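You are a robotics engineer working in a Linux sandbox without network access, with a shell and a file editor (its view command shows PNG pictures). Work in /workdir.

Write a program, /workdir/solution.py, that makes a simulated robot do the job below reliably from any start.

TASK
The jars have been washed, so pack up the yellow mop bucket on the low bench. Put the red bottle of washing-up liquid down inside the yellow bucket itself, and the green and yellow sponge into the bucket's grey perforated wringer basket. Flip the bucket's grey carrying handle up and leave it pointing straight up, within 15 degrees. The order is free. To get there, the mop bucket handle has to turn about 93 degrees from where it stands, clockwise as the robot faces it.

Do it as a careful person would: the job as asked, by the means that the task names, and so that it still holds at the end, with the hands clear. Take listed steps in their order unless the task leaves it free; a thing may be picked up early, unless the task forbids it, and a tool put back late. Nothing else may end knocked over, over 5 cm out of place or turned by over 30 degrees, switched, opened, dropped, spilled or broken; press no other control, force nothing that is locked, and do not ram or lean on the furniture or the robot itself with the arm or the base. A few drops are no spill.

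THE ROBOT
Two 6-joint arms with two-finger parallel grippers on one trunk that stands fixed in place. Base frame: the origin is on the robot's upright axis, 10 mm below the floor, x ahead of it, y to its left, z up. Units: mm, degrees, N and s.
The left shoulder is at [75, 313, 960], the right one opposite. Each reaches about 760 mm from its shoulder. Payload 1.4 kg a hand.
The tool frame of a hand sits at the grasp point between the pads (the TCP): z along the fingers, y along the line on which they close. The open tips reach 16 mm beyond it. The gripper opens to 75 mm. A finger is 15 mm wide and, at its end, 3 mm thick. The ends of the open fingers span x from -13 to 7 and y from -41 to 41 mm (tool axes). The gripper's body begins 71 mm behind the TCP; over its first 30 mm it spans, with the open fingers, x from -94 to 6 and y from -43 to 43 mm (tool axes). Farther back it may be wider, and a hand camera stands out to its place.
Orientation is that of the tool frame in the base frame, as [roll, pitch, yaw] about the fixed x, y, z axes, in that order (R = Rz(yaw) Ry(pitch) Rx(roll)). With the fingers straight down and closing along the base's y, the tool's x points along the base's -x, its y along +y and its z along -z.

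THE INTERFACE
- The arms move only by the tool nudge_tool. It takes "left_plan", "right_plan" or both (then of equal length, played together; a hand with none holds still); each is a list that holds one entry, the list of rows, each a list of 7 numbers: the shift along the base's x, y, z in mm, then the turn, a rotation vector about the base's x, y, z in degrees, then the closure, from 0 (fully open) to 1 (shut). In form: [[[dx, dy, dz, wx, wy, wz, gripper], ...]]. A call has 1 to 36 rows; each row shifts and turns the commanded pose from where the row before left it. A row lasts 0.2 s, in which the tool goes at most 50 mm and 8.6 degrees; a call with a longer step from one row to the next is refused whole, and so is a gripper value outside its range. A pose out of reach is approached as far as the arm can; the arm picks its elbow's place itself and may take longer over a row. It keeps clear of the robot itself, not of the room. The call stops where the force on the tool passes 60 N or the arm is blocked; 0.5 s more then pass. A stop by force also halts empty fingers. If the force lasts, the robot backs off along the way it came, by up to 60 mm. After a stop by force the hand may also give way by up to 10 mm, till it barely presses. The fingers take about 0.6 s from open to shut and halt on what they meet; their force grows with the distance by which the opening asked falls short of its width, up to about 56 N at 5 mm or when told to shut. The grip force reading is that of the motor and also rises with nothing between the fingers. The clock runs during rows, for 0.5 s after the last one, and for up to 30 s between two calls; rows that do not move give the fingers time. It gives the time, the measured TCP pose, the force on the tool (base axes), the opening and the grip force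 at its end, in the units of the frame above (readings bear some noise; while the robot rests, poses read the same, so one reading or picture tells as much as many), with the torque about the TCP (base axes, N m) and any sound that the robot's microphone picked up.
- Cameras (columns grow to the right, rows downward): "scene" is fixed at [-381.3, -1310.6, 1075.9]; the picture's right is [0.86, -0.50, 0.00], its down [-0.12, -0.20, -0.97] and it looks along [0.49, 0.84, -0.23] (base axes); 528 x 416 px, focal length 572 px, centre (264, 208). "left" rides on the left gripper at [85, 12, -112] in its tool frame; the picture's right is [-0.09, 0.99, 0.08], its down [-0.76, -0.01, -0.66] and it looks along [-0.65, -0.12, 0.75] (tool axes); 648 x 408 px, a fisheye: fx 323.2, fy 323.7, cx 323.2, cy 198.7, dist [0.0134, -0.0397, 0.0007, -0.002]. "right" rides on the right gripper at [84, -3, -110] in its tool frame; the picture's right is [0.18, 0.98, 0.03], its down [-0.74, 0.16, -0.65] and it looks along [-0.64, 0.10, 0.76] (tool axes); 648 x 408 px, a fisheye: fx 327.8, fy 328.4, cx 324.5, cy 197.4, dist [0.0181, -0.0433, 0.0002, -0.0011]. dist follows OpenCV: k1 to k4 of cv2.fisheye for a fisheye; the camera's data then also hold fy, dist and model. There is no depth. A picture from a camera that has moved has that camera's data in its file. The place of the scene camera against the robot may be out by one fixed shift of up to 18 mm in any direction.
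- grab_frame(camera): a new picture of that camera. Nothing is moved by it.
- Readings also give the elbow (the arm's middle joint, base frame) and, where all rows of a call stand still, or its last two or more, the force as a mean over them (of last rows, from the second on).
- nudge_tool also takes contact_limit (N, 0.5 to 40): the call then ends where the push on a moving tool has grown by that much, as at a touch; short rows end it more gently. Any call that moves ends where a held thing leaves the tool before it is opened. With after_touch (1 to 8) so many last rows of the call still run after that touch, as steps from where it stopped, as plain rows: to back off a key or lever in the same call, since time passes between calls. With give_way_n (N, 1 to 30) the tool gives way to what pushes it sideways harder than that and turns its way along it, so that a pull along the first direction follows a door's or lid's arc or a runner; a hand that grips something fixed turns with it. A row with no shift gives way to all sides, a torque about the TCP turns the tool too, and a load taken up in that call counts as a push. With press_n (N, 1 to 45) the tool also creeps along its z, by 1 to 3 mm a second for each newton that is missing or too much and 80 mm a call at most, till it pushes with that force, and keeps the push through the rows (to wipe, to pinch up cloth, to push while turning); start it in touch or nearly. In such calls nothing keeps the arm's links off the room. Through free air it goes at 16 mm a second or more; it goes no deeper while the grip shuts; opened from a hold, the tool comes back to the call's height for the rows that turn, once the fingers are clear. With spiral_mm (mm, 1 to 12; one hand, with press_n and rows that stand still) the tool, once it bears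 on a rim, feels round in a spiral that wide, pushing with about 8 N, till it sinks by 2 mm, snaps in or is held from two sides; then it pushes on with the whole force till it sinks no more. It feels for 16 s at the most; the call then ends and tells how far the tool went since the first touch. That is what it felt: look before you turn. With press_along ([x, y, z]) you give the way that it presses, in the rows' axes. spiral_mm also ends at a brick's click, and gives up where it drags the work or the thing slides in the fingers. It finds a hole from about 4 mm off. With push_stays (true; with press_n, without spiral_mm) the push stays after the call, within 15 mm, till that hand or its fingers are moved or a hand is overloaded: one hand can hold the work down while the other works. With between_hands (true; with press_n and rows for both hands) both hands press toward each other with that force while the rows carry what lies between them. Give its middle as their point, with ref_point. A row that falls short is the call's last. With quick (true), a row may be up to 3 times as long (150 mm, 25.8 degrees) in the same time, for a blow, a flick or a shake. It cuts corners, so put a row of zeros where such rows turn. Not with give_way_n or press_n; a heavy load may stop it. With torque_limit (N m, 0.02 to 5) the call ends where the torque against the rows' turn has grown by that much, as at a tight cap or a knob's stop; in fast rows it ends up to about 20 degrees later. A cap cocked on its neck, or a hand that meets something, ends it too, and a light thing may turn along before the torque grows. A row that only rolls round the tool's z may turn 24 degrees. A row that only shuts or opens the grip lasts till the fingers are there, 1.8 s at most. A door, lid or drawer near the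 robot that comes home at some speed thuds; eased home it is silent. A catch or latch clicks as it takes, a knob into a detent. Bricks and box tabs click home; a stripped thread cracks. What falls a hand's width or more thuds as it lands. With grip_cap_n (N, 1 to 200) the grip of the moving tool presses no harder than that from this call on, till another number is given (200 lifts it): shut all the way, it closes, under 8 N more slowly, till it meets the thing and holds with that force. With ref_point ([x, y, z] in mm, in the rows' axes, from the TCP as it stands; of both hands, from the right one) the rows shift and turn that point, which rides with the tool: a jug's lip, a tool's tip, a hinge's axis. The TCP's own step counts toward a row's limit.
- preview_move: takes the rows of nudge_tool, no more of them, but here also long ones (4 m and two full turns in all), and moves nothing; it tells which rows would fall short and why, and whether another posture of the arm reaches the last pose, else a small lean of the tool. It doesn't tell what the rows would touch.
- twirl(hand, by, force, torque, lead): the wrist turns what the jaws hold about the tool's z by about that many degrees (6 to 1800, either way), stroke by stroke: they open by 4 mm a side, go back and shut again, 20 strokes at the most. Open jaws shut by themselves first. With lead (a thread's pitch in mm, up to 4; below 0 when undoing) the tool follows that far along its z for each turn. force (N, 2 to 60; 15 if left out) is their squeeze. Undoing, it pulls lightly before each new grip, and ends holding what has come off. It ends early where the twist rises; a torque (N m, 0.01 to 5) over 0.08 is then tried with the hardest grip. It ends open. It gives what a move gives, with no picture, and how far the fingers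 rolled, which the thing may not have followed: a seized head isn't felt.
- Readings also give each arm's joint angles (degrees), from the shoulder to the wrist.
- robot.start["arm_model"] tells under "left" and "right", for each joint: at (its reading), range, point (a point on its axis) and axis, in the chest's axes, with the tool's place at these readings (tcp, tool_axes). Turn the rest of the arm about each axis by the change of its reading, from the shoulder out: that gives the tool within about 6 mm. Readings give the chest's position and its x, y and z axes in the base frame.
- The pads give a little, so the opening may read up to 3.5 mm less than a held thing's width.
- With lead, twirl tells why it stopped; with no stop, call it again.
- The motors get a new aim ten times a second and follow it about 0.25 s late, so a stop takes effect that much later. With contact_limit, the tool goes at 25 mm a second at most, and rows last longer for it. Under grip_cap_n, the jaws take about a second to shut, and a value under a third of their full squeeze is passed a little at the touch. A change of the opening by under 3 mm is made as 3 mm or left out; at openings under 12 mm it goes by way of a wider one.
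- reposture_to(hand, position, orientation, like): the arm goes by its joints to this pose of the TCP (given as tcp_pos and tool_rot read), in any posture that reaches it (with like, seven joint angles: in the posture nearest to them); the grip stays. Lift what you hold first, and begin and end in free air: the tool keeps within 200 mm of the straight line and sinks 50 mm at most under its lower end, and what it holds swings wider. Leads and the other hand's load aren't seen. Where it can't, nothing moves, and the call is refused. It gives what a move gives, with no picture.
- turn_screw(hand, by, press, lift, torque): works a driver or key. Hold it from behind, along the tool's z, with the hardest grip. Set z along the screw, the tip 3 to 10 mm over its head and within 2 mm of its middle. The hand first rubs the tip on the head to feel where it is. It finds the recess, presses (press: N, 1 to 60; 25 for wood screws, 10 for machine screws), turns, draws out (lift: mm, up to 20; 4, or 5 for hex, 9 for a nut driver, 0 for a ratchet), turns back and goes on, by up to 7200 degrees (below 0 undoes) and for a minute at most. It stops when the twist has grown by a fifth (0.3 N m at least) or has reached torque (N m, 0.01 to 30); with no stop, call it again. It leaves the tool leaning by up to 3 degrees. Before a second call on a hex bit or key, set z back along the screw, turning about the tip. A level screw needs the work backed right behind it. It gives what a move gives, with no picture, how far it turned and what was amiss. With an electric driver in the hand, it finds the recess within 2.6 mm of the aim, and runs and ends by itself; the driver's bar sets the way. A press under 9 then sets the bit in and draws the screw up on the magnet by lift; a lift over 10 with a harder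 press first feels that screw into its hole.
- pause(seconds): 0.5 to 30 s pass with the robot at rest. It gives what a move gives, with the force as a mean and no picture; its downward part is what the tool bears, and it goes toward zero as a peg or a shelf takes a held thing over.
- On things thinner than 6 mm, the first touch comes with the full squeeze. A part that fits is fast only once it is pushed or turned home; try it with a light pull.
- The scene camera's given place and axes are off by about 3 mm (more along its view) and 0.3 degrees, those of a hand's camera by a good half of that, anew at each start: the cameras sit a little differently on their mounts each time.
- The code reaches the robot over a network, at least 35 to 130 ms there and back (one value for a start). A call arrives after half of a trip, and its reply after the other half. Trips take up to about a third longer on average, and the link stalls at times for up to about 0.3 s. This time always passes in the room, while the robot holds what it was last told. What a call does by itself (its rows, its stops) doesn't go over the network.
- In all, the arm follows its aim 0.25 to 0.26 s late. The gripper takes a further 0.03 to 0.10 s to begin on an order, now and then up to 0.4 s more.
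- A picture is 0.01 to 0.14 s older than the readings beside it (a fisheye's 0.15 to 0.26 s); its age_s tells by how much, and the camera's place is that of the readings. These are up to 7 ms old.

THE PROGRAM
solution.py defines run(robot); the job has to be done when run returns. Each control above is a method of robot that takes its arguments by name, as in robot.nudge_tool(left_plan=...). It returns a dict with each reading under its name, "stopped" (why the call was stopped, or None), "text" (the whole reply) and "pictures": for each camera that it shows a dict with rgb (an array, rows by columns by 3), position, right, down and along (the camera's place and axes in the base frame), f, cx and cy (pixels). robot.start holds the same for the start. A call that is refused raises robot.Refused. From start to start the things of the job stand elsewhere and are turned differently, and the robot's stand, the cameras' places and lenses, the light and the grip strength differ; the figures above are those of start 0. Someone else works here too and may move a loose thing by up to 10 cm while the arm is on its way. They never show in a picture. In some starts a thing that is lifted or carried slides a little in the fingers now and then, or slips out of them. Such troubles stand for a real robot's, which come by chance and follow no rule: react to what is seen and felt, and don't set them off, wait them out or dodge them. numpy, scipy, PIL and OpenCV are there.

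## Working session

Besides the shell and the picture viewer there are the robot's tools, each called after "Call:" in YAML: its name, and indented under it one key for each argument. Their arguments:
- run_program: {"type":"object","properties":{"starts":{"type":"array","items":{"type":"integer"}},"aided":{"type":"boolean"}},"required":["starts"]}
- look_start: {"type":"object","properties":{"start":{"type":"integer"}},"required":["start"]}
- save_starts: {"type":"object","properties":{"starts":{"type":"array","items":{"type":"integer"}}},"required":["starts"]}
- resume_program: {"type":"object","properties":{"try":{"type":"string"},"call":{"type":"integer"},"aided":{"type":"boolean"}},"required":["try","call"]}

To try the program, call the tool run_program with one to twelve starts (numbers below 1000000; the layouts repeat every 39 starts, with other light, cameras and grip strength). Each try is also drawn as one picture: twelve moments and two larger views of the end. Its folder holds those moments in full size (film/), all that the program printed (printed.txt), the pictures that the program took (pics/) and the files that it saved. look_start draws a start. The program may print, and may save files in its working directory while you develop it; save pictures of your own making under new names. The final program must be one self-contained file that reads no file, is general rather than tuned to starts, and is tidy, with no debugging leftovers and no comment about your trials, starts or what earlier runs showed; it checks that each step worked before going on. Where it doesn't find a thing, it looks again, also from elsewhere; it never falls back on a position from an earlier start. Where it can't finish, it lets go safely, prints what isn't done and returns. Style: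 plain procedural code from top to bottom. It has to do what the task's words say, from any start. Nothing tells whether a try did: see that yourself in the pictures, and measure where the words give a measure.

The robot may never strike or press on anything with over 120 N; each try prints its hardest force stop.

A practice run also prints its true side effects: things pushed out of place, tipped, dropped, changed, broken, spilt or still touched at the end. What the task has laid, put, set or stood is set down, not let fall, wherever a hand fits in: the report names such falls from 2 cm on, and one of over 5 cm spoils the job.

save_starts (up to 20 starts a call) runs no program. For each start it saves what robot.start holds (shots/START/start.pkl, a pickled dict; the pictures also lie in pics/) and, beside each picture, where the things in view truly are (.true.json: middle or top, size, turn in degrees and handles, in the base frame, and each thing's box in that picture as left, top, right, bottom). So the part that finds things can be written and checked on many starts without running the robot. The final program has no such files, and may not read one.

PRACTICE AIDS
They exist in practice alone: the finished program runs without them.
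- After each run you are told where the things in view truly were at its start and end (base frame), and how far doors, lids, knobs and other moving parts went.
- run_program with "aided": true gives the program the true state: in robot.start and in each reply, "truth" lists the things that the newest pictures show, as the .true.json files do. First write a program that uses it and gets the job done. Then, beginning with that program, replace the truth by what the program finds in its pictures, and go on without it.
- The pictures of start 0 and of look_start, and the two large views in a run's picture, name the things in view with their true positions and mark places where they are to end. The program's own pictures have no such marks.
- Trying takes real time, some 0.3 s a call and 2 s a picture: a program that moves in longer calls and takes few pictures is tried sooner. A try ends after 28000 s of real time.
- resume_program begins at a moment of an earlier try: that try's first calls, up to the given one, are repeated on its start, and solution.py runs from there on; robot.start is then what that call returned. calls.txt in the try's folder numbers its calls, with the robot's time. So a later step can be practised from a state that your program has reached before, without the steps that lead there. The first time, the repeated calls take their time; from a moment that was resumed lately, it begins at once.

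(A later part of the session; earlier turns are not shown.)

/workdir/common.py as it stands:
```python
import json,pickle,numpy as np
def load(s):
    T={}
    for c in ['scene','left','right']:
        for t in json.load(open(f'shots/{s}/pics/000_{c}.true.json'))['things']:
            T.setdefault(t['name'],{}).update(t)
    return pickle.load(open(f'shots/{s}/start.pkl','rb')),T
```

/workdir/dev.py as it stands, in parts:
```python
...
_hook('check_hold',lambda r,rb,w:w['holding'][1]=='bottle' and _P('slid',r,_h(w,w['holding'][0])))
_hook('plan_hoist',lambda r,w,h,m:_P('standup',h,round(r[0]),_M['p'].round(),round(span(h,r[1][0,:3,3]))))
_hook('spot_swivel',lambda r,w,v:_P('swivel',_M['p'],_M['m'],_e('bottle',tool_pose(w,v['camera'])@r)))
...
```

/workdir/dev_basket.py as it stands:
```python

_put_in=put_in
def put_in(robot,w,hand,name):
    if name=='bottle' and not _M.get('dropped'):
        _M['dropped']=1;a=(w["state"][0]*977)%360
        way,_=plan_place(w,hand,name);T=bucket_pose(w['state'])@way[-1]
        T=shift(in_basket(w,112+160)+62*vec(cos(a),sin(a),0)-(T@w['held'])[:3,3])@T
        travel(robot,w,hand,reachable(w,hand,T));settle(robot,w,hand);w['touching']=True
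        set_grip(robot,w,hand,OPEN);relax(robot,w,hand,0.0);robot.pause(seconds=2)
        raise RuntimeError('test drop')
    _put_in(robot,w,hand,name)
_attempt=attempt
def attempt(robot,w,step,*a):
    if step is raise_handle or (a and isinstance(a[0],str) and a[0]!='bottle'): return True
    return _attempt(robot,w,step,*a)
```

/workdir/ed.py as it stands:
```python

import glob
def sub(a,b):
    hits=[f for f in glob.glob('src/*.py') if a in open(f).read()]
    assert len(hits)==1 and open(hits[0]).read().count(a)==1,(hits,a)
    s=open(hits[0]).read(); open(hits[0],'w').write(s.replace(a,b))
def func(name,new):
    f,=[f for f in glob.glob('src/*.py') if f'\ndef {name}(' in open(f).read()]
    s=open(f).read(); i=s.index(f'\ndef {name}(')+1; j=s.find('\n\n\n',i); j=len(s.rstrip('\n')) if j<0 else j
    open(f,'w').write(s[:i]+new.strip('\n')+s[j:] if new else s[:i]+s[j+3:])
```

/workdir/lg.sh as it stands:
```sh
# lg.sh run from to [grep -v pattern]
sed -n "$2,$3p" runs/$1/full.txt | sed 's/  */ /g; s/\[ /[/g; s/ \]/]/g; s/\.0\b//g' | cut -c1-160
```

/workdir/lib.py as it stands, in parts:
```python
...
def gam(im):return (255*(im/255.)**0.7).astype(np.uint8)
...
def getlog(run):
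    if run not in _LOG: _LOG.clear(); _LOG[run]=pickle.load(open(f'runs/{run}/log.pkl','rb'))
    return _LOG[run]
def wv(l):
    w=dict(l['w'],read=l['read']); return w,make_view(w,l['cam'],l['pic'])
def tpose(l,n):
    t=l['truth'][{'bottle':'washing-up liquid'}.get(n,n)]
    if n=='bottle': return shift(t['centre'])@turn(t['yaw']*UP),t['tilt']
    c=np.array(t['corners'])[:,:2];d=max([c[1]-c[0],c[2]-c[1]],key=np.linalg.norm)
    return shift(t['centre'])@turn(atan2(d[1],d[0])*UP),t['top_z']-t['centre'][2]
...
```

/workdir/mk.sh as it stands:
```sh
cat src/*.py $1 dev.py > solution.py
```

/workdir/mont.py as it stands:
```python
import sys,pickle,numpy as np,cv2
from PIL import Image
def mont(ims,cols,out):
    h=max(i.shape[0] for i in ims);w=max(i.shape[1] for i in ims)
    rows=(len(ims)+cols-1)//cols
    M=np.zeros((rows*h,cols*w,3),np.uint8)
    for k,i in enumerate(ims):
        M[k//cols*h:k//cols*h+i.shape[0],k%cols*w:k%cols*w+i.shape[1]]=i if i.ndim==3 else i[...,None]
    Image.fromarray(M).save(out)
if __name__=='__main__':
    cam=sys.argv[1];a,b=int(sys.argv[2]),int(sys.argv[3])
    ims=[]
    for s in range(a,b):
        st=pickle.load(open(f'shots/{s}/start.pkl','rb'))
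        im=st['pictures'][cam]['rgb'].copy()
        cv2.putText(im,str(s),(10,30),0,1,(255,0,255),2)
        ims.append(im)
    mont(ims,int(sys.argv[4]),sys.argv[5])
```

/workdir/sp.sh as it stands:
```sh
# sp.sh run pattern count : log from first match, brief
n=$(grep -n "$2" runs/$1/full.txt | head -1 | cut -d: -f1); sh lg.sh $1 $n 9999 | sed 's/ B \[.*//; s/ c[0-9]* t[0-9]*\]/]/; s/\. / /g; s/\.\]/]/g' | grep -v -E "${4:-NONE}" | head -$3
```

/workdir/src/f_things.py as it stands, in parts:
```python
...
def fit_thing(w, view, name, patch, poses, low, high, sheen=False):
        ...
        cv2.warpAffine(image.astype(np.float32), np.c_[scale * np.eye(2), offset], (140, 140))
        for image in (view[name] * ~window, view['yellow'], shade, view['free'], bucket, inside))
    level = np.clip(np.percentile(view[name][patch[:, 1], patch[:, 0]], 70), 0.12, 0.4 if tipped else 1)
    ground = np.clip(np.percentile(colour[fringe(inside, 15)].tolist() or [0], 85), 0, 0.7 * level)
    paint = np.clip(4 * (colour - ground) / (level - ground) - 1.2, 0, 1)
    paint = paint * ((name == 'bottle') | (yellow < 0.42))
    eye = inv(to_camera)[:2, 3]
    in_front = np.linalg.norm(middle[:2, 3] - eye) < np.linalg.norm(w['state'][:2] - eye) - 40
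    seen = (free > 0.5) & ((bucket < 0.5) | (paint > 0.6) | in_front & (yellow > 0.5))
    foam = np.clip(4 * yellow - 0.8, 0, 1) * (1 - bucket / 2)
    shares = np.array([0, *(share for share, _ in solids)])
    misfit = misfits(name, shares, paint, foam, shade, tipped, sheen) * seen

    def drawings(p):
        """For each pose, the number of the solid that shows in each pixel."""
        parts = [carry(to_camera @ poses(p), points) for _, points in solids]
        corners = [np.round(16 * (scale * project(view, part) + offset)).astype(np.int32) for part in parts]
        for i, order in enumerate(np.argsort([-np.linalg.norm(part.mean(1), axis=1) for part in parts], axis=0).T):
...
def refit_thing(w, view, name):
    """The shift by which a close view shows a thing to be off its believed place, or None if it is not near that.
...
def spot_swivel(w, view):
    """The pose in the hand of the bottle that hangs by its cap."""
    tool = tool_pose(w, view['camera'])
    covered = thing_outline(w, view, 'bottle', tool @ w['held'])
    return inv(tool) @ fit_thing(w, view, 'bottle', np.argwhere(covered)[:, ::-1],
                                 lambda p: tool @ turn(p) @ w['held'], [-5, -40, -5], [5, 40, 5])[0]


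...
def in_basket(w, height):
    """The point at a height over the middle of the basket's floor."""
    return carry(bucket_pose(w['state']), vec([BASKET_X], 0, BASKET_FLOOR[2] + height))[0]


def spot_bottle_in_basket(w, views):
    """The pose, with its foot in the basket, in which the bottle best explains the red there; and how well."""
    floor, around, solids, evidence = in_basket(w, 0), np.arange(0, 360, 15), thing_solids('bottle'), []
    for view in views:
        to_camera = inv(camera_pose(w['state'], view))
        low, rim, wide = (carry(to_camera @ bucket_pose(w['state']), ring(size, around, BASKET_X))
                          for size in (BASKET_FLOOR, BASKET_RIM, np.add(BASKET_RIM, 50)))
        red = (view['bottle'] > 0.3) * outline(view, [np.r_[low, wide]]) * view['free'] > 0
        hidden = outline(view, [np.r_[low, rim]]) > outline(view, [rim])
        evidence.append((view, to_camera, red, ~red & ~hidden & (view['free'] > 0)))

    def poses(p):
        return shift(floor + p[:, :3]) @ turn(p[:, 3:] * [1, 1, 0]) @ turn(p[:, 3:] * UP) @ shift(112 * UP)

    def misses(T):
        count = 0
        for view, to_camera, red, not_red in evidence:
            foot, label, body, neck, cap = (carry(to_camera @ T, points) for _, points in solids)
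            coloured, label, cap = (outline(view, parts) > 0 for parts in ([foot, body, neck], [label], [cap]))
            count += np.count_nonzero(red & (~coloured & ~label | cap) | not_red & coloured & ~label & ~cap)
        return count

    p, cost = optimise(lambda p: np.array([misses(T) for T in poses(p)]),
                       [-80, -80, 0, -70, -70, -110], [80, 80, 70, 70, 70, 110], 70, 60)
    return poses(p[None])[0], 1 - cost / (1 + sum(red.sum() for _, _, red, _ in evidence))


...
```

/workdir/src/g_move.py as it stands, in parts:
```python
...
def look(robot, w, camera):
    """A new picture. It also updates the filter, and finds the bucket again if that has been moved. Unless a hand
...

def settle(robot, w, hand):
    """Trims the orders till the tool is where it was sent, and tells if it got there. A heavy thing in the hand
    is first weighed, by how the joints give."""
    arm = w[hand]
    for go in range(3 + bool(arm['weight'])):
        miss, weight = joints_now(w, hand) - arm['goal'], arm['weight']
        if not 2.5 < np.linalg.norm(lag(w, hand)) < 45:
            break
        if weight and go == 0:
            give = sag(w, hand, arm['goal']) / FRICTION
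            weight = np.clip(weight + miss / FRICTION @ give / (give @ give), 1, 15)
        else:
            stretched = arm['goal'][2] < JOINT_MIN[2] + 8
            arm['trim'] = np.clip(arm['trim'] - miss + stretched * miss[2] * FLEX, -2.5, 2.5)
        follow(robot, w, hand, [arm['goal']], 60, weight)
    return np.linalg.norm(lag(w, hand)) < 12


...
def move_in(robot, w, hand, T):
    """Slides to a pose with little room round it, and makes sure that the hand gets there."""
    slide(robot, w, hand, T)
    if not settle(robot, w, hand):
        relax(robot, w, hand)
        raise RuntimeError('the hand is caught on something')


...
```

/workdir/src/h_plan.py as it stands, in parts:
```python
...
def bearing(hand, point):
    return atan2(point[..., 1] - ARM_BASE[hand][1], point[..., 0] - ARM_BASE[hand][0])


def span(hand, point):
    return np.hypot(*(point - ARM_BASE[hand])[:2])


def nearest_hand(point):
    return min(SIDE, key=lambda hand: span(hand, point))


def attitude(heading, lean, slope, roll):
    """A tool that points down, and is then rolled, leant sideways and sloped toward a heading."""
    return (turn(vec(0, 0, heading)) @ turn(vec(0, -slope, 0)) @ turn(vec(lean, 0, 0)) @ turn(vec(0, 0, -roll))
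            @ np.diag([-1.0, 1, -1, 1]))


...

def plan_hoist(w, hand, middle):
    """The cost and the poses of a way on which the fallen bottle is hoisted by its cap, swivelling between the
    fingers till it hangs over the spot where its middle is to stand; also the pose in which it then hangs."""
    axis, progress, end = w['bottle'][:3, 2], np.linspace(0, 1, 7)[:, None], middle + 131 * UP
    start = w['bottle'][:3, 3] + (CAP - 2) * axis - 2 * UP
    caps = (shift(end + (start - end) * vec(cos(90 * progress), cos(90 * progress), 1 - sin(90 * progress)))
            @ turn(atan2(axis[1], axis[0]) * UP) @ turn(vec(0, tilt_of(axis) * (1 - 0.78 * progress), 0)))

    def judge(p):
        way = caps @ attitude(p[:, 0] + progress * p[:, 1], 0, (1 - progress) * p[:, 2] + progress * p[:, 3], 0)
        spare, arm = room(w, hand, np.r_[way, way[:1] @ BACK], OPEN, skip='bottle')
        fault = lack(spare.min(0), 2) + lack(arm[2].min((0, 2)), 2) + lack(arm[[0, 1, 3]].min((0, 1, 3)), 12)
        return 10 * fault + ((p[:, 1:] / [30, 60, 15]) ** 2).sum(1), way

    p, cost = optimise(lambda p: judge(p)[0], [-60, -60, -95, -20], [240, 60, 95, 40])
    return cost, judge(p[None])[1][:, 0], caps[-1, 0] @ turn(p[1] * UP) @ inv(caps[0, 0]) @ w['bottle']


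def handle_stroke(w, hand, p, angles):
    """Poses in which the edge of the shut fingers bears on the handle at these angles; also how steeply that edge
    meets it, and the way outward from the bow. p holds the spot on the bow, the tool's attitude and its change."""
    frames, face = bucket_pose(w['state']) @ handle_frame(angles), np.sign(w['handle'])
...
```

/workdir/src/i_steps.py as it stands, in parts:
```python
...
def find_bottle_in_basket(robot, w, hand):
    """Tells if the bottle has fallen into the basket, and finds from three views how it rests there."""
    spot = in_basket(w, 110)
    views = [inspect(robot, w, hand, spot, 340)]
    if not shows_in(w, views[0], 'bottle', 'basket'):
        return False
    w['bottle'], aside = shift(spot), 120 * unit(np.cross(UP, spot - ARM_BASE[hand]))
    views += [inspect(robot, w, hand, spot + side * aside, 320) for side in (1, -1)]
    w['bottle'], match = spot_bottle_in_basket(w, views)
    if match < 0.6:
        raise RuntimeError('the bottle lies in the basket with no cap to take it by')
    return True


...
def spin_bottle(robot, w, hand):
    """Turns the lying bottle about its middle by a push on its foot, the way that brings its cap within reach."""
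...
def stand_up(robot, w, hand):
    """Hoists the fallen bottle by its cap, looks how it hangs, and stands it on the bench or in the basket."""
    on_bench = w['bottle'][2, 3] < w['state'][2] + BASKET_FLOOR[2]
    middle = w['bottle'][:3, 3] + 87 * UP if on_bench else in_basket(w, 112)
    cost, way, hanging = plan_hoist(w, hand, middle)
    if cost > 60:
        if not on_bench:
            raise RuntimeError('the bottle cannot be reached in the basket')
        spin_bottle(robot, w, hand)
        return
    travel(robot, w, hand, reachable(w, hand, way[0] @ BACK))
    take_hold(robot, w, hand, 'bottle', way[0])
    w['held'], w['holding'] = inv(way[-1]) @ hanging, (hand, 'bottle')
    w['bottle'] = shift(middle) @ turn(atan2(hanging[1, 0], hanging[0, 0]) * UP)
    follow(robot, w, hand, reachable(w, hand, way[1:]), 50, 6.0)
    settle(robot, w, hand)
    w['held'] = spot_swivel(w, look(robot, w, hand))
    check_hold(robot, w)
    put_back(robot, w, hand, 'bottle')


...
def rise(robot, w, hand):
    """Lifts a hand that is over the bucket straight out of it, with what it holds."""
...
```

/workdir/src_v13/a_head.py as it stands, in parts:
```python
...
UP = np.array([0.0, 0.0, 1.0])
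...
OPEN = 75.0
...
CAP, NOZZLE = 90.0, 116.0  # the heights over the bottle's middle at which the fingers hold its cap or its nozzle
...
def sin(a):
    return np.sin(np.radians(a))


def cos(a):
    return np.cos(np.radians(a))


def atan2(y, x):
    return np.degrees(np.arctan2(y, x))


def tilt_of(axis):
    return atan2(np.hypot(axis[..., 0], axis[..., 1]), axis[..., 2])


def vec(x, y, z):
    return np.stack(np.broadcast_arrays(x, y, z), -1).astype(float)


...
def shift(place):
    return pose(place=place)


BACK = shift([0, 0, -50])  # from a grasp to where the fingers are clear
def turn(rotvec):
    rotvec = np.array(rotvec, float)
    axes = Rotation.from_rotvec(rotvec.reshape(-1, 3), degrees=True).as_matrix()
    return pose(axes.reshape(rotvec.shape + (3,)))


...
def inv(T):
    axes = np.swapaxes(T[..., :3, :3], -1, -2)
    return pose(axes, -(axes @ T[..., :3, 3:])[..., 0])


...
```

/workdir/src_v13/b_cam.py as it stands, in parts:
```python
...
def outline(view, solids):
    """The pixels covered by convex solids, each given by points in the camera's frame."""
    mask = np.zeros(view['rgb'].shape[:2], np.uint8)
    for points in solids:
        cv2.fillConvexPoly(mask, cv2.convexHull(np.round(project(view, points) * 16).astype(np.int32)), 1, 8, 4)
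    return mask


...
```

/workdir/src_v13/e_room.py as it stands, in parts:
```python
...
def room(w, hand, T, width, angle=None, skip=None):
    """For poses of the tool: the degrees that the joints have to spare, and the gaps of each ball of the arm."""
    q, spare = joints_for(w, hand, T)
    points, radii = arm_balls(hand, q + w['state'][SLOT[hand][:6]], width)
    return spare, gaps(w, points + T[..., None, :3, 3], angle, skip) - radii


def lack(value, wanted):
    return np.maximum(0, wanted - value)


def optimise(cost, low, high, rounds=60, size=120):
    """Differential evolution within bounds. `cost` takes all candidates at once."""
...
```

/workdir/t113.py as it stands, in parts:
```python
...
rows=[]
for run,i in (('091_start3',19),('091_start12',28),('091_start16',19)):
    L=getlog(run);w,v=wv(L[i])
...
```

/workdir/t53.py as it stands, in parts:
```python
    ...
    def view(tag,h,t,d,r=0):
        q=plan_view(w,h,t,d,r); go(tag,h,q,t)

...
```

View /workdir/v_cmp.png

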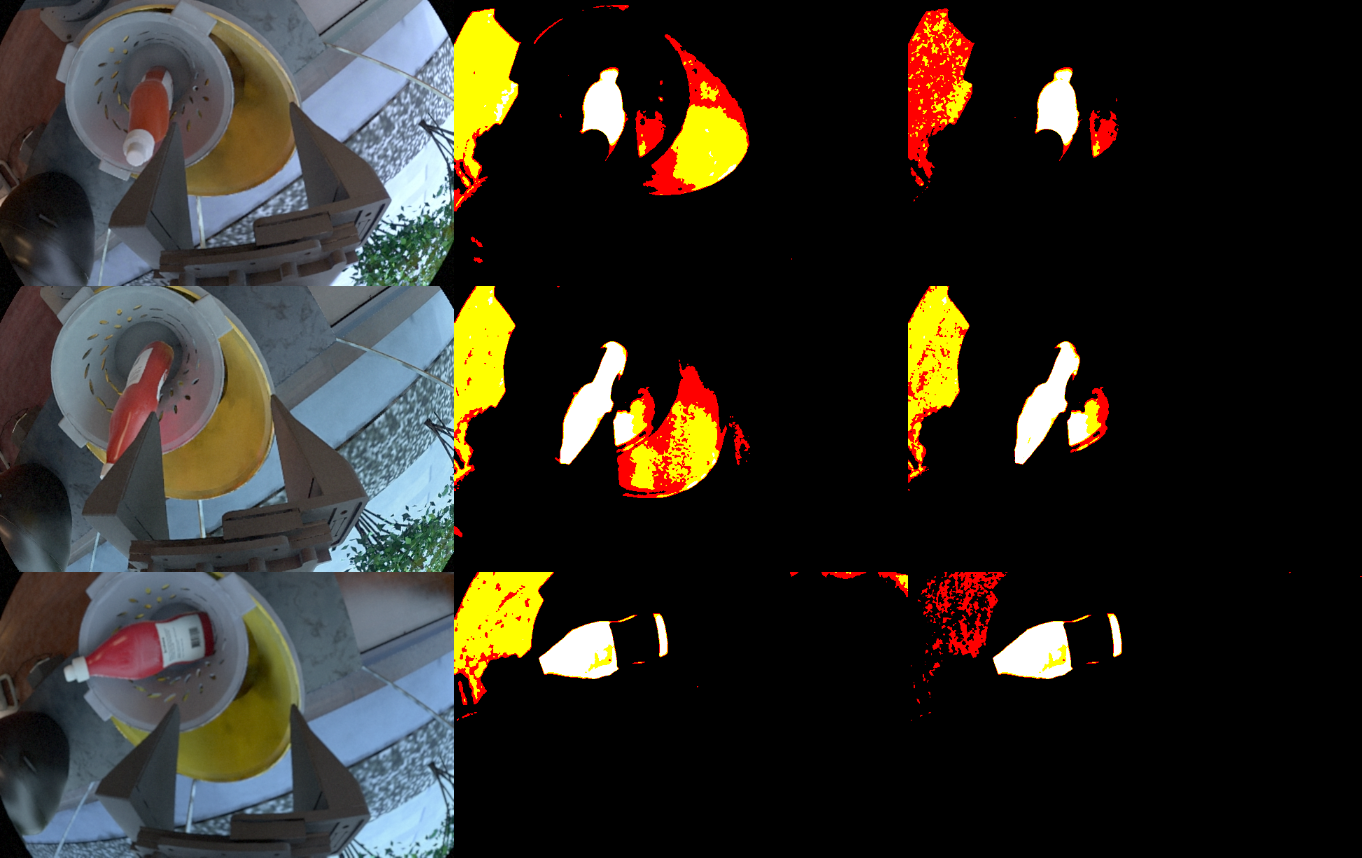

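```bash
cd /workdir && sh sp.sh 091_start12 inbasket 20; echo; sh sp.sh 091_start25 inbasket 45
```

```text
[29] inbasket 0.85 [10 16 14 28 17 -75] [4.4 -2.2 -6.6] dyaw 1 tilt 33/30
[29] standup left 1 [26 -0 42 1] 534
[29] mv take_hold l lag [-0.7 -2.4 -0.6] w 75 0
[30] grip take_hold l lag [-1.2 1.2 -3] w 28.2 54.9
[30] fl stand_up l lag [24 -22.7 1.5] w 28.2 55
[30] settle l lag [9.1 -5.8 15.2] w 28.3 54.7 15
SEARCH 32 True [-42.1 -10.4 0.1 -19]
[32] swivel [4.4 39.8 4.8] 0.91 [-8.1 1.8 -4.7] dyaw -3 tilt 43/35
[33] slid -7 l lag [9.1 -5.8 15.2] w 28.3 54.7
[33] mv set_down l lag [92.4 -43.1 139.6] w 28.2 55 [67.7 -40.9 8] dyaw -4 tilt 30/17
[33] fl relax l lag [2.3 0.5 3.9] w 28.2 55
[33] fl relax l lag [0.1 0.1 0.1] w 28.2 54.8
[34] grip set_down l lag [0.7 1.1 0.1] w 44.3 0.8
[34] mv put_back l lag [36.7 -17.8 47.4] w 75 0.1
! 106 heard: thud
[39] inbasket 0.86 [51 2 13 2 -49 89] [-0.8 -0.9 -4.6] dyaw 2 tilt 49/49
[39] standup left 119 [169 0 -66 -0] 321
Mishap: the bottle cannot be reached in the basket
[43] inbasket 0.87 [51 2 13 1 -49 88] [-0.5 -0.1 -4.4] dyaw 1 tilt 49/49
[43] standup left 117 [169 -0 -65 -0] 321

[29] inbasket 0.87 [15 -18 5 18 12 38] [1.5 4 -2.9] dyaw 5 tilt 22/21
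[29] standup left 0 [21 -0 23 0] 499
[29] mv take_hold l lag [-1.7 1.2 -2] w 74.9 0.1
[30] grip take_hold l lag [-0.5 2 -2.6] w 36.4 58.7
[30] fl stand_up l lag [1.1 -1.3 4.9] w 35.9 56.4
[31] swivel [2.4 6.2 -1] 0.97 [0.8 0.6 -7.6] dyaw 9 tilt 10/7
[32] slid 0 l lag [0.7 -0.8 2.2] w 35.9 56.5
[32] mv set_down l lag [1.2 -1.1 3.6] w 35.9 56.2 [4 -1.5 -6.6] dyaw 9 tilt 1/4
[32] fl relax l lag [-2.4 1 -3.3] w 35.9 56.2
[32] fl relax l lag [-1.1 0.4 -2] w 35.9 56.4
[33] grip set_down l lag [-0.4 0.9 -1.5] w 43.9 0
[33] mv put_back l lag [-0.3 1.3 0.6] w 74.9 0.1
[38] inbasket 0.88 [6 5 0 -0 -2 37] [2.7 4.4 -0] dyaw 2 tilt 2/0
[38] plan bottle left [0 0] q [-29 35 123 -9 91 0] held [34 1 77]
[39] refit bottle [-2.2 -0.5 6.1] 0.99 was [2.7 4.4 -0] dyaw 2 tilt 2/0
[39] mv pick_up l lag [-2.9 0.7 0.5] w 74.9 0
[40] refit bottle [-2 0.2 2.5] 0.99 was [0.5 3.9 6.1] dyaw 2 tilt 2/0
[40] mv pick_up l lag [1.4 -0.8 0.2] w 74.9 0.1
[40] mv take_hold l lag [-1.2 0.4 -1.4] w 74.9 0
[41] grip take_hold l lag [0.9 -1.6 -0.3] w 29.9 58.8
Mishap: stopped in row 10 (left hand): the held thing left the tool; the commanded pose is now the measured one
[45] inbasket 0.89 [10 3 0 0 -2 38] [2.6 6.5 0.1] dyaw 4 tilt 2/0
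[45] plan bottle left [0 0] q [-31 36 121 -7 85 -11] held [33 1 76]
[46] refit bottle [-1.9 -2.6 4.3] 0.99 was [2.6 6.5 0.1] dyaw 4 tilt 2/0
[46] mv pick_up l lag [-1.1 1.7 0] w 74.6 0.1
[47] refit bottle [-1.4 -0.3 1] 0.99 was [0.7 3.9 4.4] dyaw 4 tilt 2/0
[47] mv pick_up l lag [-0.5 1.8 -0.1] w 74.6 0
[47] mv take_hold l lag [-1.5 0.3 -1.7] w 74.6 0
[48] grip take_hold l lag [0.4 -0.5 -1.5] w 30.2 59.2
[48] mv pick_up l lag [15 -7.6 15.9] w 30.2 59.1 [1.8 6.6 6.2] dyaw 4 tilt 6/3
[49] slid 1 l lag [-0.7 -0 -1] w 30.2 58.9
[49] mv rise l lag [1.7 -0.4 3.3] w 30.2 59 [0.9 6.8 4.1] dyaw 3 tilt 3/1
[49] place 0 [-108.6 21.7 25.3 0 -0.1 -0.3] l lag [1.7 -0.4 3.3] w 30.2 59 W 4.4 [0.9 6.8 4.1] dyaw 3 tilt 3/1
[52] slid -1 l lag [-0.2 0.2 -1.7] w 30.2 58.9
[52] mv put_in l lag [0.5 -1.3 0] w 30.2 58.8 [0.1 8 6.1] dyaw 3 tilt 0/2
[55] slid 1 l lag [0.5 -1.3 0] w 30.2 58.8
[55] mv put_in l lag [2.1 -1.5 2.1] w 30.2 58.6 [-0.8 7.2 8.2] dyaw 6 tilt 1/2
[58] slid 1 l lag [2.1 -0 0.2] w 30.2 58.5
[58] mv put_in l lag [-0.6 0.6 -2.2] w 30.2 58.9 [-0.8 8.1 5.8] dyaw 6 tilt 0/2
[60] mv set_down l lag [5 -3.1 6.4] w 30.2 58.7 [-0.4 8.2 4.4] dyaw 6 tilt 1/2
[60] fl relax l lag [0 -1.1 0.4] w 30.2 59.2
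[60] fl relax l lag [-0.8 -0.7 -0.3] w 30.2 58.7
[61] grip set_down l lag [-0.9 -1.1 -0.3] w 44.2 0.1
[61] fl relax l lag [0.1 -0.8 -1.1] w 44.2 0.1
[61] mv leave_in l lag [-1.4 1.7 -1.7] w 44.2 0.1
```

```bash
cd /workdir && export OMP_NUM_THREADS=1 OPENBLAS_NUM_THREADS=1 && python3 - <<'EOF'
from ed import *
sub("""        red = (view['bottle'] > 0.3) * outline(view, [np.r_[low, wide]]) * view['free'] > 0
        hidden = outline(view, [np.r_[low, rim]]) > outline(view, [rim])
        evidence.append((view, to_camera, red, ~red & ~hidden & (view['free'] > 0)))
""","""        red = (view['bottle'] > 0.3) * (view['yellow'] < 0.3) * outline(view, [np.r_[low, wide]]) * view['free']
        in_sight = (outline(view, [np.r_[low, rim]]) <= outline(view, [rim])) * view['free']
        evidence.append((view, to_camera, red > 0, in_sight > cv2.dilate(red, np.ones((5, 5)))))
""")
sub("[80, 80, 70, 70, 70, 110], 70, 60)","[80, 80, 70, 70, 70, 110], 100, 60)")
sub("    if match < 0.6:\n","    if match < 0.5:\n")
sub("""    seen = (free > 0.5) & ((bucket < 0.5) | (paint > 0.6) | in_front & (yellow > 0.5))
""","""    above = middle[2, 3] > in_basket(w, 50)[2]
    seen = (free > 0.5) & ((bucket < 0.5) | (paint > 0.6) | in_front & (yellow > 0.5) | above)
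""")
func('plan_hoist','''
def plan_hoist(w, hand, middle):
    """The cost and the poses of a way on which the fallen bottle is hoisted by its cap till it hangs over the spot
    where its middle is to stand; also the pose in which it then hangs. A lying one swivels between the fingers."""
    axis, progress, end = w['bottle'][:3, 2], np.linspace(0, 1, 7)[:, None], middle + 131 * UP
    start, lying = w['bottle'][:3, 3] + (CAP - 2) * axis, tilt_of(axis) > 75
    rest = (start - 2 * lying * UP - end) * vec(cos(90 * progress), cos(90 * progress), 1 - sin(90 * progress))
    tilts = (1 - progress) * tilt_of(axis) + progress * 20 * lying
    caps = shift(end + rest) @ turn(atan2(axis[1], axis[0]) * UP) @ turn(vec(0, tilts, 0))

    def judge(p):
        slopes = p[:, 3] + lying * (1 - progress) * (p[:, 2] - p[:, 3])
        way = caps @ attitude(p[:, 0] + progress * p[:, 1], 0, slopes, 0)
        spare, arm = room(w, hand, np.r_[way, way[:1] @ BACK], OPEN, skip='bottle')
        arm[0, ..., :30] += 9  # the fingers may come close to the bucket
        fault = lack(spare.min(0), 2) + lack(arm[2].min((0, 2)), 2) + lack(arm[[0, 1, 3]].min((0, 1, 3)), 12)
        return 10 * fault + ((p[:, 1:] / [30, 60, 15]) ** 2).sum(1), way

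    p, cost = optimise(lambda p: judge(p)[0], [-90 + 30 * lying, -60, -95, -20], [270 - 30 * lying, 60, 95, 40])
    return cost, judge(p[None])[1][:, 0], caps[-1, 0] @ turn(p[1] * UP) @ inv(caps[0, 0]) @ w['bottle']
''')
EOF
cat > t114.py <<'EOF'
from lib import *
for run,i in (('091_start25',29),('091_start3',20),('091_start16',20),('091_start12',29)):
    L=getlog(run);w=wv(L[i+1])[0];hand=nearest_hand(w['state'][:3])
    print(run,hand,round(span(hand,in_basket(w,0))))
    for tilt,back in ((25,15),(49,55)):
        out=[]
        for a in range(0,360,45):
            a=a+bearing(hand,in_basket(w,0));d=vec(cos(a),sin(a),0)
            w['bottle']=shift(in_basket(w,15)-back*d)@turn(a*UP)@turn([0,tilt,0])@turn(90*UP)@shift(112*UP)
            out.append([round(plan_hoist(w,h,in_basket(w,112))[0]) for h in (hand,)])
        print(tilt,out,flush=True)
L=getlog('091_start25')
for i in (39,46):
    w,v=wv(L[i]);print(refit_thing(w,v,'bottle'),w['bottle'][:3,3]-L[i]['truth']['washing-up liquid']['centre'])
EOF
timeout 560 python3 t114.py
```

```text
091_start25 left 410
25 [[2], [1], [0], [0], [0], [0], [0], [0]]
49 [[653], [24], [0], [0], [83], [44], [20], [70]]
091_start3 left 462
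25 [[6], [3], [0], [0], [0], [0], [0], [3]]
49 [[1629], [532], [1], [0], [0], [0], [18], [618]]
091_start16 left 441
25 [[4], [1], [0], [0], [0], [0], [0], [2]]
49 [[889], [304], [1], [0], [0], [13], [7], [415]]
091_start12 left 439
25 [[4], [2], [0], [0], [0], [0], [0], [2]]
49 [[871], [290], [1], [0], [0], [0], [13], [434]]
[ 0.99 -1.08  0.73] [ 2.7   4.37 -0.  ]
[ 2.66 -2.35  1.57] [2.63 6.49 0.08]
```

```bash
cd /workdir && export OMP_NUM_THREADS=1 OPENBLAS_NUM_THREADS=1 && python3 - <<'EOF'
from ed import *
sub("""    p, cost = optimise(lambda p: judge(p)[0], [-90 + 30 * lying, -60, -95, -20], [270 - 30 * lying, 60, 95, 40])
""","""    bounds = ([-60, -60, -95, -20], [240, 60, 95, 40]) if lying else ([-90, -60, 0, -20], [270, 60, 0, 62])
    p, cost = optimise(lambda p: judge(p)[0], *bounds)
""")
EOF
timeout 560 python3 t114.py; sh mk.sh dev_basket.py
```

```text
091_start25 left 410
25 [[2], [1], [0], [0], [0], [0], [0], [1]]
49 [[59], [7], [0], [0], [83], [44], [20], [55]]
091_start3 left 462
25 [[6], [3], [0], [0], [0], [0], [0], [3]]
49 [[338], [12], [1], [0], [0], [0], [20], [59]]
091_start16 left 441
25 [[4], [2], [0], [0], [0], [0], [0], [2]]
49 [[60], [10], [1], [0], [0], [13], [7], [59]]
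091_start12 left 439
25 [[4], [2], [0], [0], [0], [0], [0], [2]]
49 [[60], [9], [1], [0], [0], [0], [15], [59]]
[ 0.99 -1.08  0.73] [ 2.7   4.37 -0.  ]
[ 2.66 -2.35  1.57] [2.63 6.49 0.08]
```

```bash
cd /workdir && python3 - <<'EOF'
from ed import *
sub("""    if cost > 60:
        if not on_bench:
            raise RuntimeError('the bottle cannot be reached in the basket')
        spin_bottle(robot, w, hand)
        return
""","""    if cost > 60 and on_bench:
        spin_bottle(robot, w, hand)
        return
    if cost > 90:
        raise RuntimeError('the bottle cannot be reached in the basket')
""")
sub("""    settle(robot, w, hand)
    w['held'] = spot_swivel(w, look(robot, w, hand))
""","""    if not settle(robot, w, hand):
        rise(robot, w, hand)
    w['held'] = spot_swivel(w, look(robot, w, hand))
""")
EOF
sh mk.sh dev_basket.py
```

```text
(no output)
```

Call:
run_program:
  starts: [16,12,25,7]
  aided: true

```text
start 16: the program ran to its end; ended at 233 s after 117 calls; force stops 0; side effects: none; picture: runs/092_start16/film.png
truly, at the start (base frame, mm): washing-up liquid middle [494.0, 365.0, 486.0], turned -77.0 degrees; mop bucket top [586.0, 99.0, 377.0], turned -169.0 degrees; sponge middle [441.0, -146.0, 390.0]; mop bucket top [434.0, 70.0, 530.0], turned -169.0 degrees; mop bucket handle middle [480.0, 173.0, 614.0], turned to 93.0 degrees (shut 93.0, open -93.0)
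truly, at the end (base frame, mm): washing-up liquid middle [582.0, 77.0, 490.0], turned -97.0 degrees; sponge middle [441.0, -146.0, 390.0]; mop bucket top [434.0, 69.0, 530.0], turned -169.0 degrees; mop bucket handle middle [480.0, 172.0, 614.0], turned to 93.0 degrees (shut 93.0, open -93.0); jar lid middle [503.0, -590.0, 790.0], turned -86.0 degrees
truly, parts that move: mop bucket handle turns from 93 (shut) to -93 (open) degrees: 93 at the start, 93 to 93 on the way, 93 at the end
! 42 heard: thud
Mishap: test drop
Done: the bucket is packed and its handle is up.

start 12: the program ran to its end; ended at 423 s after 192 calls; force stops 0; side effects: none; picture: runs/092_start12/film.png
truly, at the start (base frame, mm): washing-up liquid middle [342.0, 364.0, 495.0], turned 151.0 degrees; sponge middle [396.0, -144.0, 399.0]; mop bucket top [479.0, 94.0, 540.0], turned 179.0 degrees; mop bucket handle middle [545.0, 186.0, 624.0], turned to 93.0 degrees (shut 93.0, open -93.0)
truly, at the end (base frame, mm): washing-up liquid middle [637.0, 67.0, 499.0], turned -98.0 degrees; sponge middle [396.0, -144.0, 399.0]; mop bucket top [460.0, 94.0, 540.0], turned 178.0 degrees; mop bucket handle middle [528.0, 185.0, 624.0], turned to 93.0 degrees (shut 93.0, open -93.0); jar lid middle [510.0, -564.0, 800.0], turned -40.0 degrees
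truly, parts that move: mop bucket handle turns from 93 (shut) to -93 (open) degrees: 93 at the start, 93 to 93 on the way, 93 at the end
! 63 heard: thud
Mishap: test drop
Done: the bucket is packed and its handle is up.

start 25: the program ran to its end; ended at 499 s after 235 calls; force stops 0; side effects: washing up liquid was dropped, not set down; washing-up liquid was let fall 15 cm into its place; picture: runs/092_start25/film.png
truly, at the start (base frame, mm): washing-up liquid middle [399.0, 415.0, 497.0], turned 13.0 degrees; mop bucket top [622.0, 156.0, 388.0], turned -165.0 degrees; sponge middle [508.0, -142.0, 401.0]; mop bucket top [472.0, 115.0, 541.0], turned -165.0 degrees; mop bucket handle middle [510.0, 222.0, 626.0], turned to 93.0 degrees (shut 93.0, open -93.0)
truly, at the end (base frame, mm): washing-up liquid middle [430.0, 78.0, 631.0], turned -41.0 degrees; mop bucket top [596.0, 163.0, 388.0], turned -158.0 degrees; sponge middle [508.0, -142.0, 401.0]; mop bucket handle middle [477.0, 215.0, 626.0], turned to 93.0 degrees (shut 93.0, open -93.0); jar lid middle [616.0, -448.0, 801.0], turned -89.0 degrees
truly, parts that move: mop bucket handle turns from 93 (shut) to -93 (open) degrees: 93 at the start, 93 to 93 on the way, 93 at the end
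! 72 heard: thud
Mishap: test drop
Mishap: the fingers did not get round the bottle
Mishap: the fingers did not get round the bottle
Mishap: the fingers did not get round the bottle
Mishap: the fingers did not get round the bottle
Mishap: the fingers did not get round the bottle
Not done: putting the bottle in, setting the bottle down without letting it fall.

start 7: the program ran to its end; ended at 629 s after 312 calls; force stops 0; side effects: mop bucket tipped; mop bucket was pushed out of place; mop bucket is still touched; washing up liquid was dropped, not set down; washing-up liquid was let fall 19 cm into its place; picture: runs/092_start7/film.png
truly, at the start (base frame, mm): washing-up liquid middle [324.0, 405.0, 494.0], turned 86.0 degrees; sponge middle [423.0, -121.0, 398.0]; mop bucket top [553.0, 159.0, 539.0], turned 23.0 degrees; mop bucket handle middle [530.0, 48.0, 623.0], turned to 93.0 degrees (shut 93.0, open -93.0)
truly, at the end (base frame, mm): washing-up liquid middle [572.0, 168.0, 406.0], turned 143.0 degrees; mop bucket top [112.0, 86.0, 471.0], turned -81.0 degrees; sponge middle [386.0, -205.0, 398.0]; mop bucket handle middle [379.0, 42.0, 444.0], turned to -92.3 degrees (shut 93.0, open -93.0); jar lid middle [527.0, -487.0, 799.0], turned -52.0 degrees
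truly, parts that move: mop bucket handle turns from 93 (shut) to -93 (open) degrees: 93 at the start, -92.3 to 93 on the way, -92.3 at the end
! 41 heard: thud
Mishap: test drop
Mishap: the bottle is not to be seen on the bench
Mishap: the bottle is not to be seen on the bench
Mishap: the bottle is not to be seen on the bench
Mishap: the bottle is not to be seen on the bench
Mishap: the bottle is not to be seen on the bench
Not done: putting the bottle in, setting the bottle down without letting it fall.
```

```bash
cd /workdir && sh sp.sh 092_start7 "test drop" 36; echo; sh sp.sh 092_start25 inbasket 30
```

```text
Mishap: test drop
[18] packed bottle False [47.8 -35.8 255.3] 51
[21] spot bottle left None 0.97
[22] spot bottle left None 0.97
[23] spot bottle scene None 0.97
[24] spot bottle left None 0.97
[25] spot bottle scene None 0.97
[26] spot bottle right None 0.97
[27] spot bottle scene None 0.97
[28] spot bottle left None 0.97
[29] spot bottle scene None 0.97
[30] spot bottle right None 0.97
[31] spot bottle scene None 0.97
[32] spot bottle left None 0.97
[33] spot bottle scene None 0.97
Mishap: the bottle is not to be seen on the bench
[37] inbasket 0.96 [6 54 30 52 -7 109] [-5.2 7.4 0] dyaw 10 tilt 52/51
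[37] standup left 5 [65 -0 0 34] 534
[37] mv take_hold l lag [1.2 -3.5 -0.4] w 74.3 0
[38] grip take_hold l lag [-0.3 2.9 -2.8] w 38.4 56.1
[38] fl stand_up l lag [-25.8 14.8 -43.1] w 34.9 55.8
[38] settle l lag [-25.8 14.8 -43.1] w 34.9 55.8 6
[38] mv rise l lag [-13.3 10.3 -39.2] w 34.9 56.4 [-26 13.5 3] dyaw -10 tilt 13/6
SEARCH 40 False [0 0 0 0]
[40] swivel [-5 -16.3 -1.9] 0.81 [-2.2 4.6 1.3] dyaw -6 tilt 6/6
[41] slid -6 l lag [-13.3 10.3 -39.2] w 34.9 56.4
[41] mv set_down l lag [-4.9 2.9 -1.5] w 34.7 56.1 [-6.7 5.9 5.6] dyaw -7 tilt 1/5
[41] fl relax l lag [-0.5 2.4 -1.9] w 34.7 55.7
[41] fl relax l lag [0.8 2.6 -0.8] w 34.7 55.6
[42] grip set_down l lag [-1.8 8.6 -8.5] w 44.7 0
[42] mv put_back l lag [-2.5 0.6 -3] w 74.8 0
SEARCH 44 False [0 0 0 0]
SEARCH 47 False [0 0 0 0]
SEARCH 49 False [0 0 0 0]
SEARCH 51 False [0 0 0 0]
[51] spot bottle left None 0.81

[29] inbasket 0.66 [2 -54 15 -17 -24 61] [-16.1 2.4 23] dyaw -73 tilt 29/49
[29] standup left 0 [119 -0 0 0] 359
[29] mv take_hold l lag [-0.3 -1.3 -2.5] w 74.9 0.1
[30] grip take_hold l lag [-0.3 0.4 1.3] w 0 45
[31] grip take_hold l lag [-0.2 0.6 1.3] w 74.9 0
[31] mv take_hold l lag [-0.2 -1.8 0.4] w 74.9 0.1
Mishap: the fingers did not get round the bottle
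[35] inbasket 0.68 [2 -51 20 -17 -23 60] [-15.9 5.2 29.6] dyaw -74 tilt 28/49
[35] standup left 0 [192 0 0 -0] 359
[35] mv take_hold l lag [-1.7 -0.6 -2.6] w 74.9 0.1
[36] grip take_hold l lag [0.6 -1.3 -1.8] w 0 41.5
[37] grip take_hold l lag [0.5 -1.4 -1.8] w 74.9 0.1
[37] mv take_hold l lag [0.5 -1 -0.3] w 74.9 0.1
Mishap: the fingers did not get round the bottle
[41] inbasket 0.67 [2 -54 19 -18 -23 62] [-15.4 3.6 27.7] dyaw -72 tilt 29/49
[41] standup left 0 [199 -0 0 0] 360
[41] mv take_hold l lag [-0.8 -0.6 -2.7] w 74.9 0.1
[42] grip take_hold l lag [1.4 -0.9 -1.3] w 0 43.1
[43] grip take_hold l lag [1.5 -0.8 -1.2] w 74.9 0.1
[43] mv take_hold l lag [-1.4 -2 0.6] w 74.9 0.2
Mishap: the fingers did not get round the bottle
[47] inbasket 0.68 [2 -53 23 -17 -23 60] [-15.7 4.3 31.8] dyaw -74 tilt 29/49
[47] standup left 0 [144 -0 0 -0] 359
[47] mv take_hold l lag [-1.2 -0.6 -3.7] w 74.9 0.1
[48] grip take_hold l lag [0.5 -0.1 -0.4] w 0 45.4
[49] grip take_hold l lag [0.6 -0 -0.4] w 74.9 0.2
[49] mv take_hold l lag [0.1 -0.9 -0.2] w 74.9 0
Mishap: the fingers did not get round the bottle
[53] inbasket 0.68 [5 -52 15 -18 -23 60] [-14.1 5.5 24] dyaw -74 tilt 29/49
[53] standup left 0 [115 -0 0 -0] 359
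```

View /workdir/runs/092_start7/film.png

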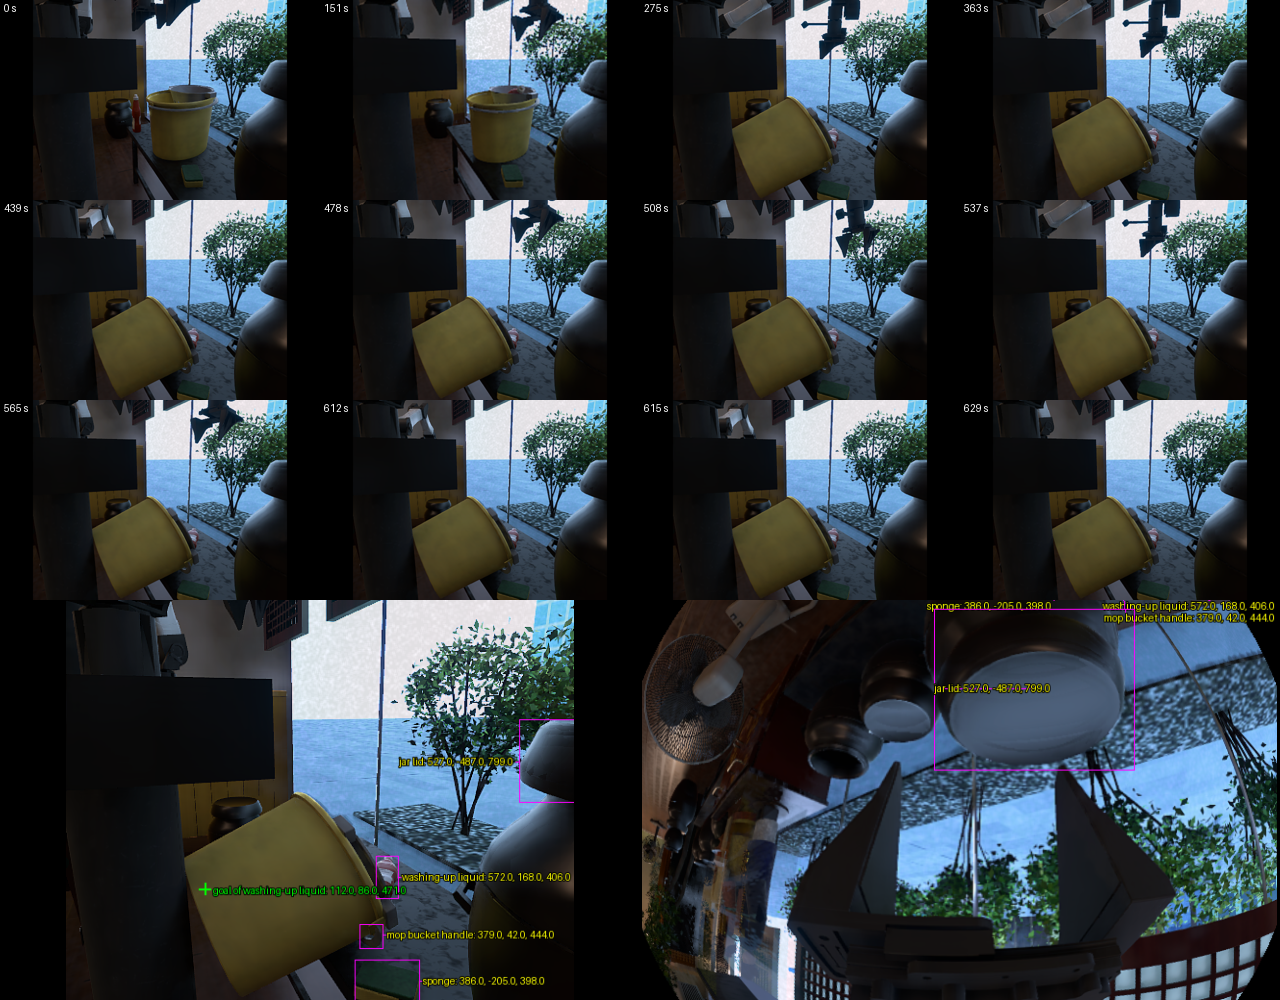

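```bash
cd /workdir && export OMP_NUM_THREADS=1 OPENBLAS_NUM_THREADS=1 && cat > t115.py <<'EOF'
from lib import *
L=getlog('092_start7')
ims=[cv2.resize(gam(L[i]['pic']['rgb']),(486,306)) for i in (18,19,36,38,39,40)]
for i in (17,18,19,20,36,38,39,40): print(i,L[i]['tag'],L[i]['cam'],L[i]['truth']['mop bucket handle']['pivot'],L[i]['truth']['washing-up liquid']['centre'])
L=getlog('092_start25')
ims+=[cv2.resize(gam(L[i]['pic']['rgb']),(486,306)) for i in (27,28,29)]
cv2.imwrite('v_cmp.png',np.vstack([np.hstack(ims[i:i+3]) for i in (0,3,6)])[...,::-1])
EOF
python3 t115.py
```

```text
17 c45 free_hands scene [489.0, 115.0, 628.0] [544.0, 106.0, 635.0]
18 c47 is_packed/inspect left [489.0, 115.0, 628.0] [544.0, 106.0, 635.0]
19 c49 find_bottle_in_basket/inspect left [489.0, 115.0, 628.0] [544.0, 106.0, 635.0]
20 c50 find_bottle_in_basket/inspect scene [489.0, 115.0, 628.0] [544.0, 106.0, 635.0]
36 c79 find_bottle_in_basket/inspect left [489.0, 115.0, 628.0] [544.0, 106.0, 635.0]
38 c88 take_hold/_grip left [492.0, 116.0, 628.0] [549.0, 106.0, 634.0]
39 c92 pack/stand_up left [462.0, 194.0, 759.0] [515.0, 171.0, 757.0]
40 c93 pack/stand_up scene [462.0, 194.0, 759.0] [515.0, 171.0, 757.0]
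```

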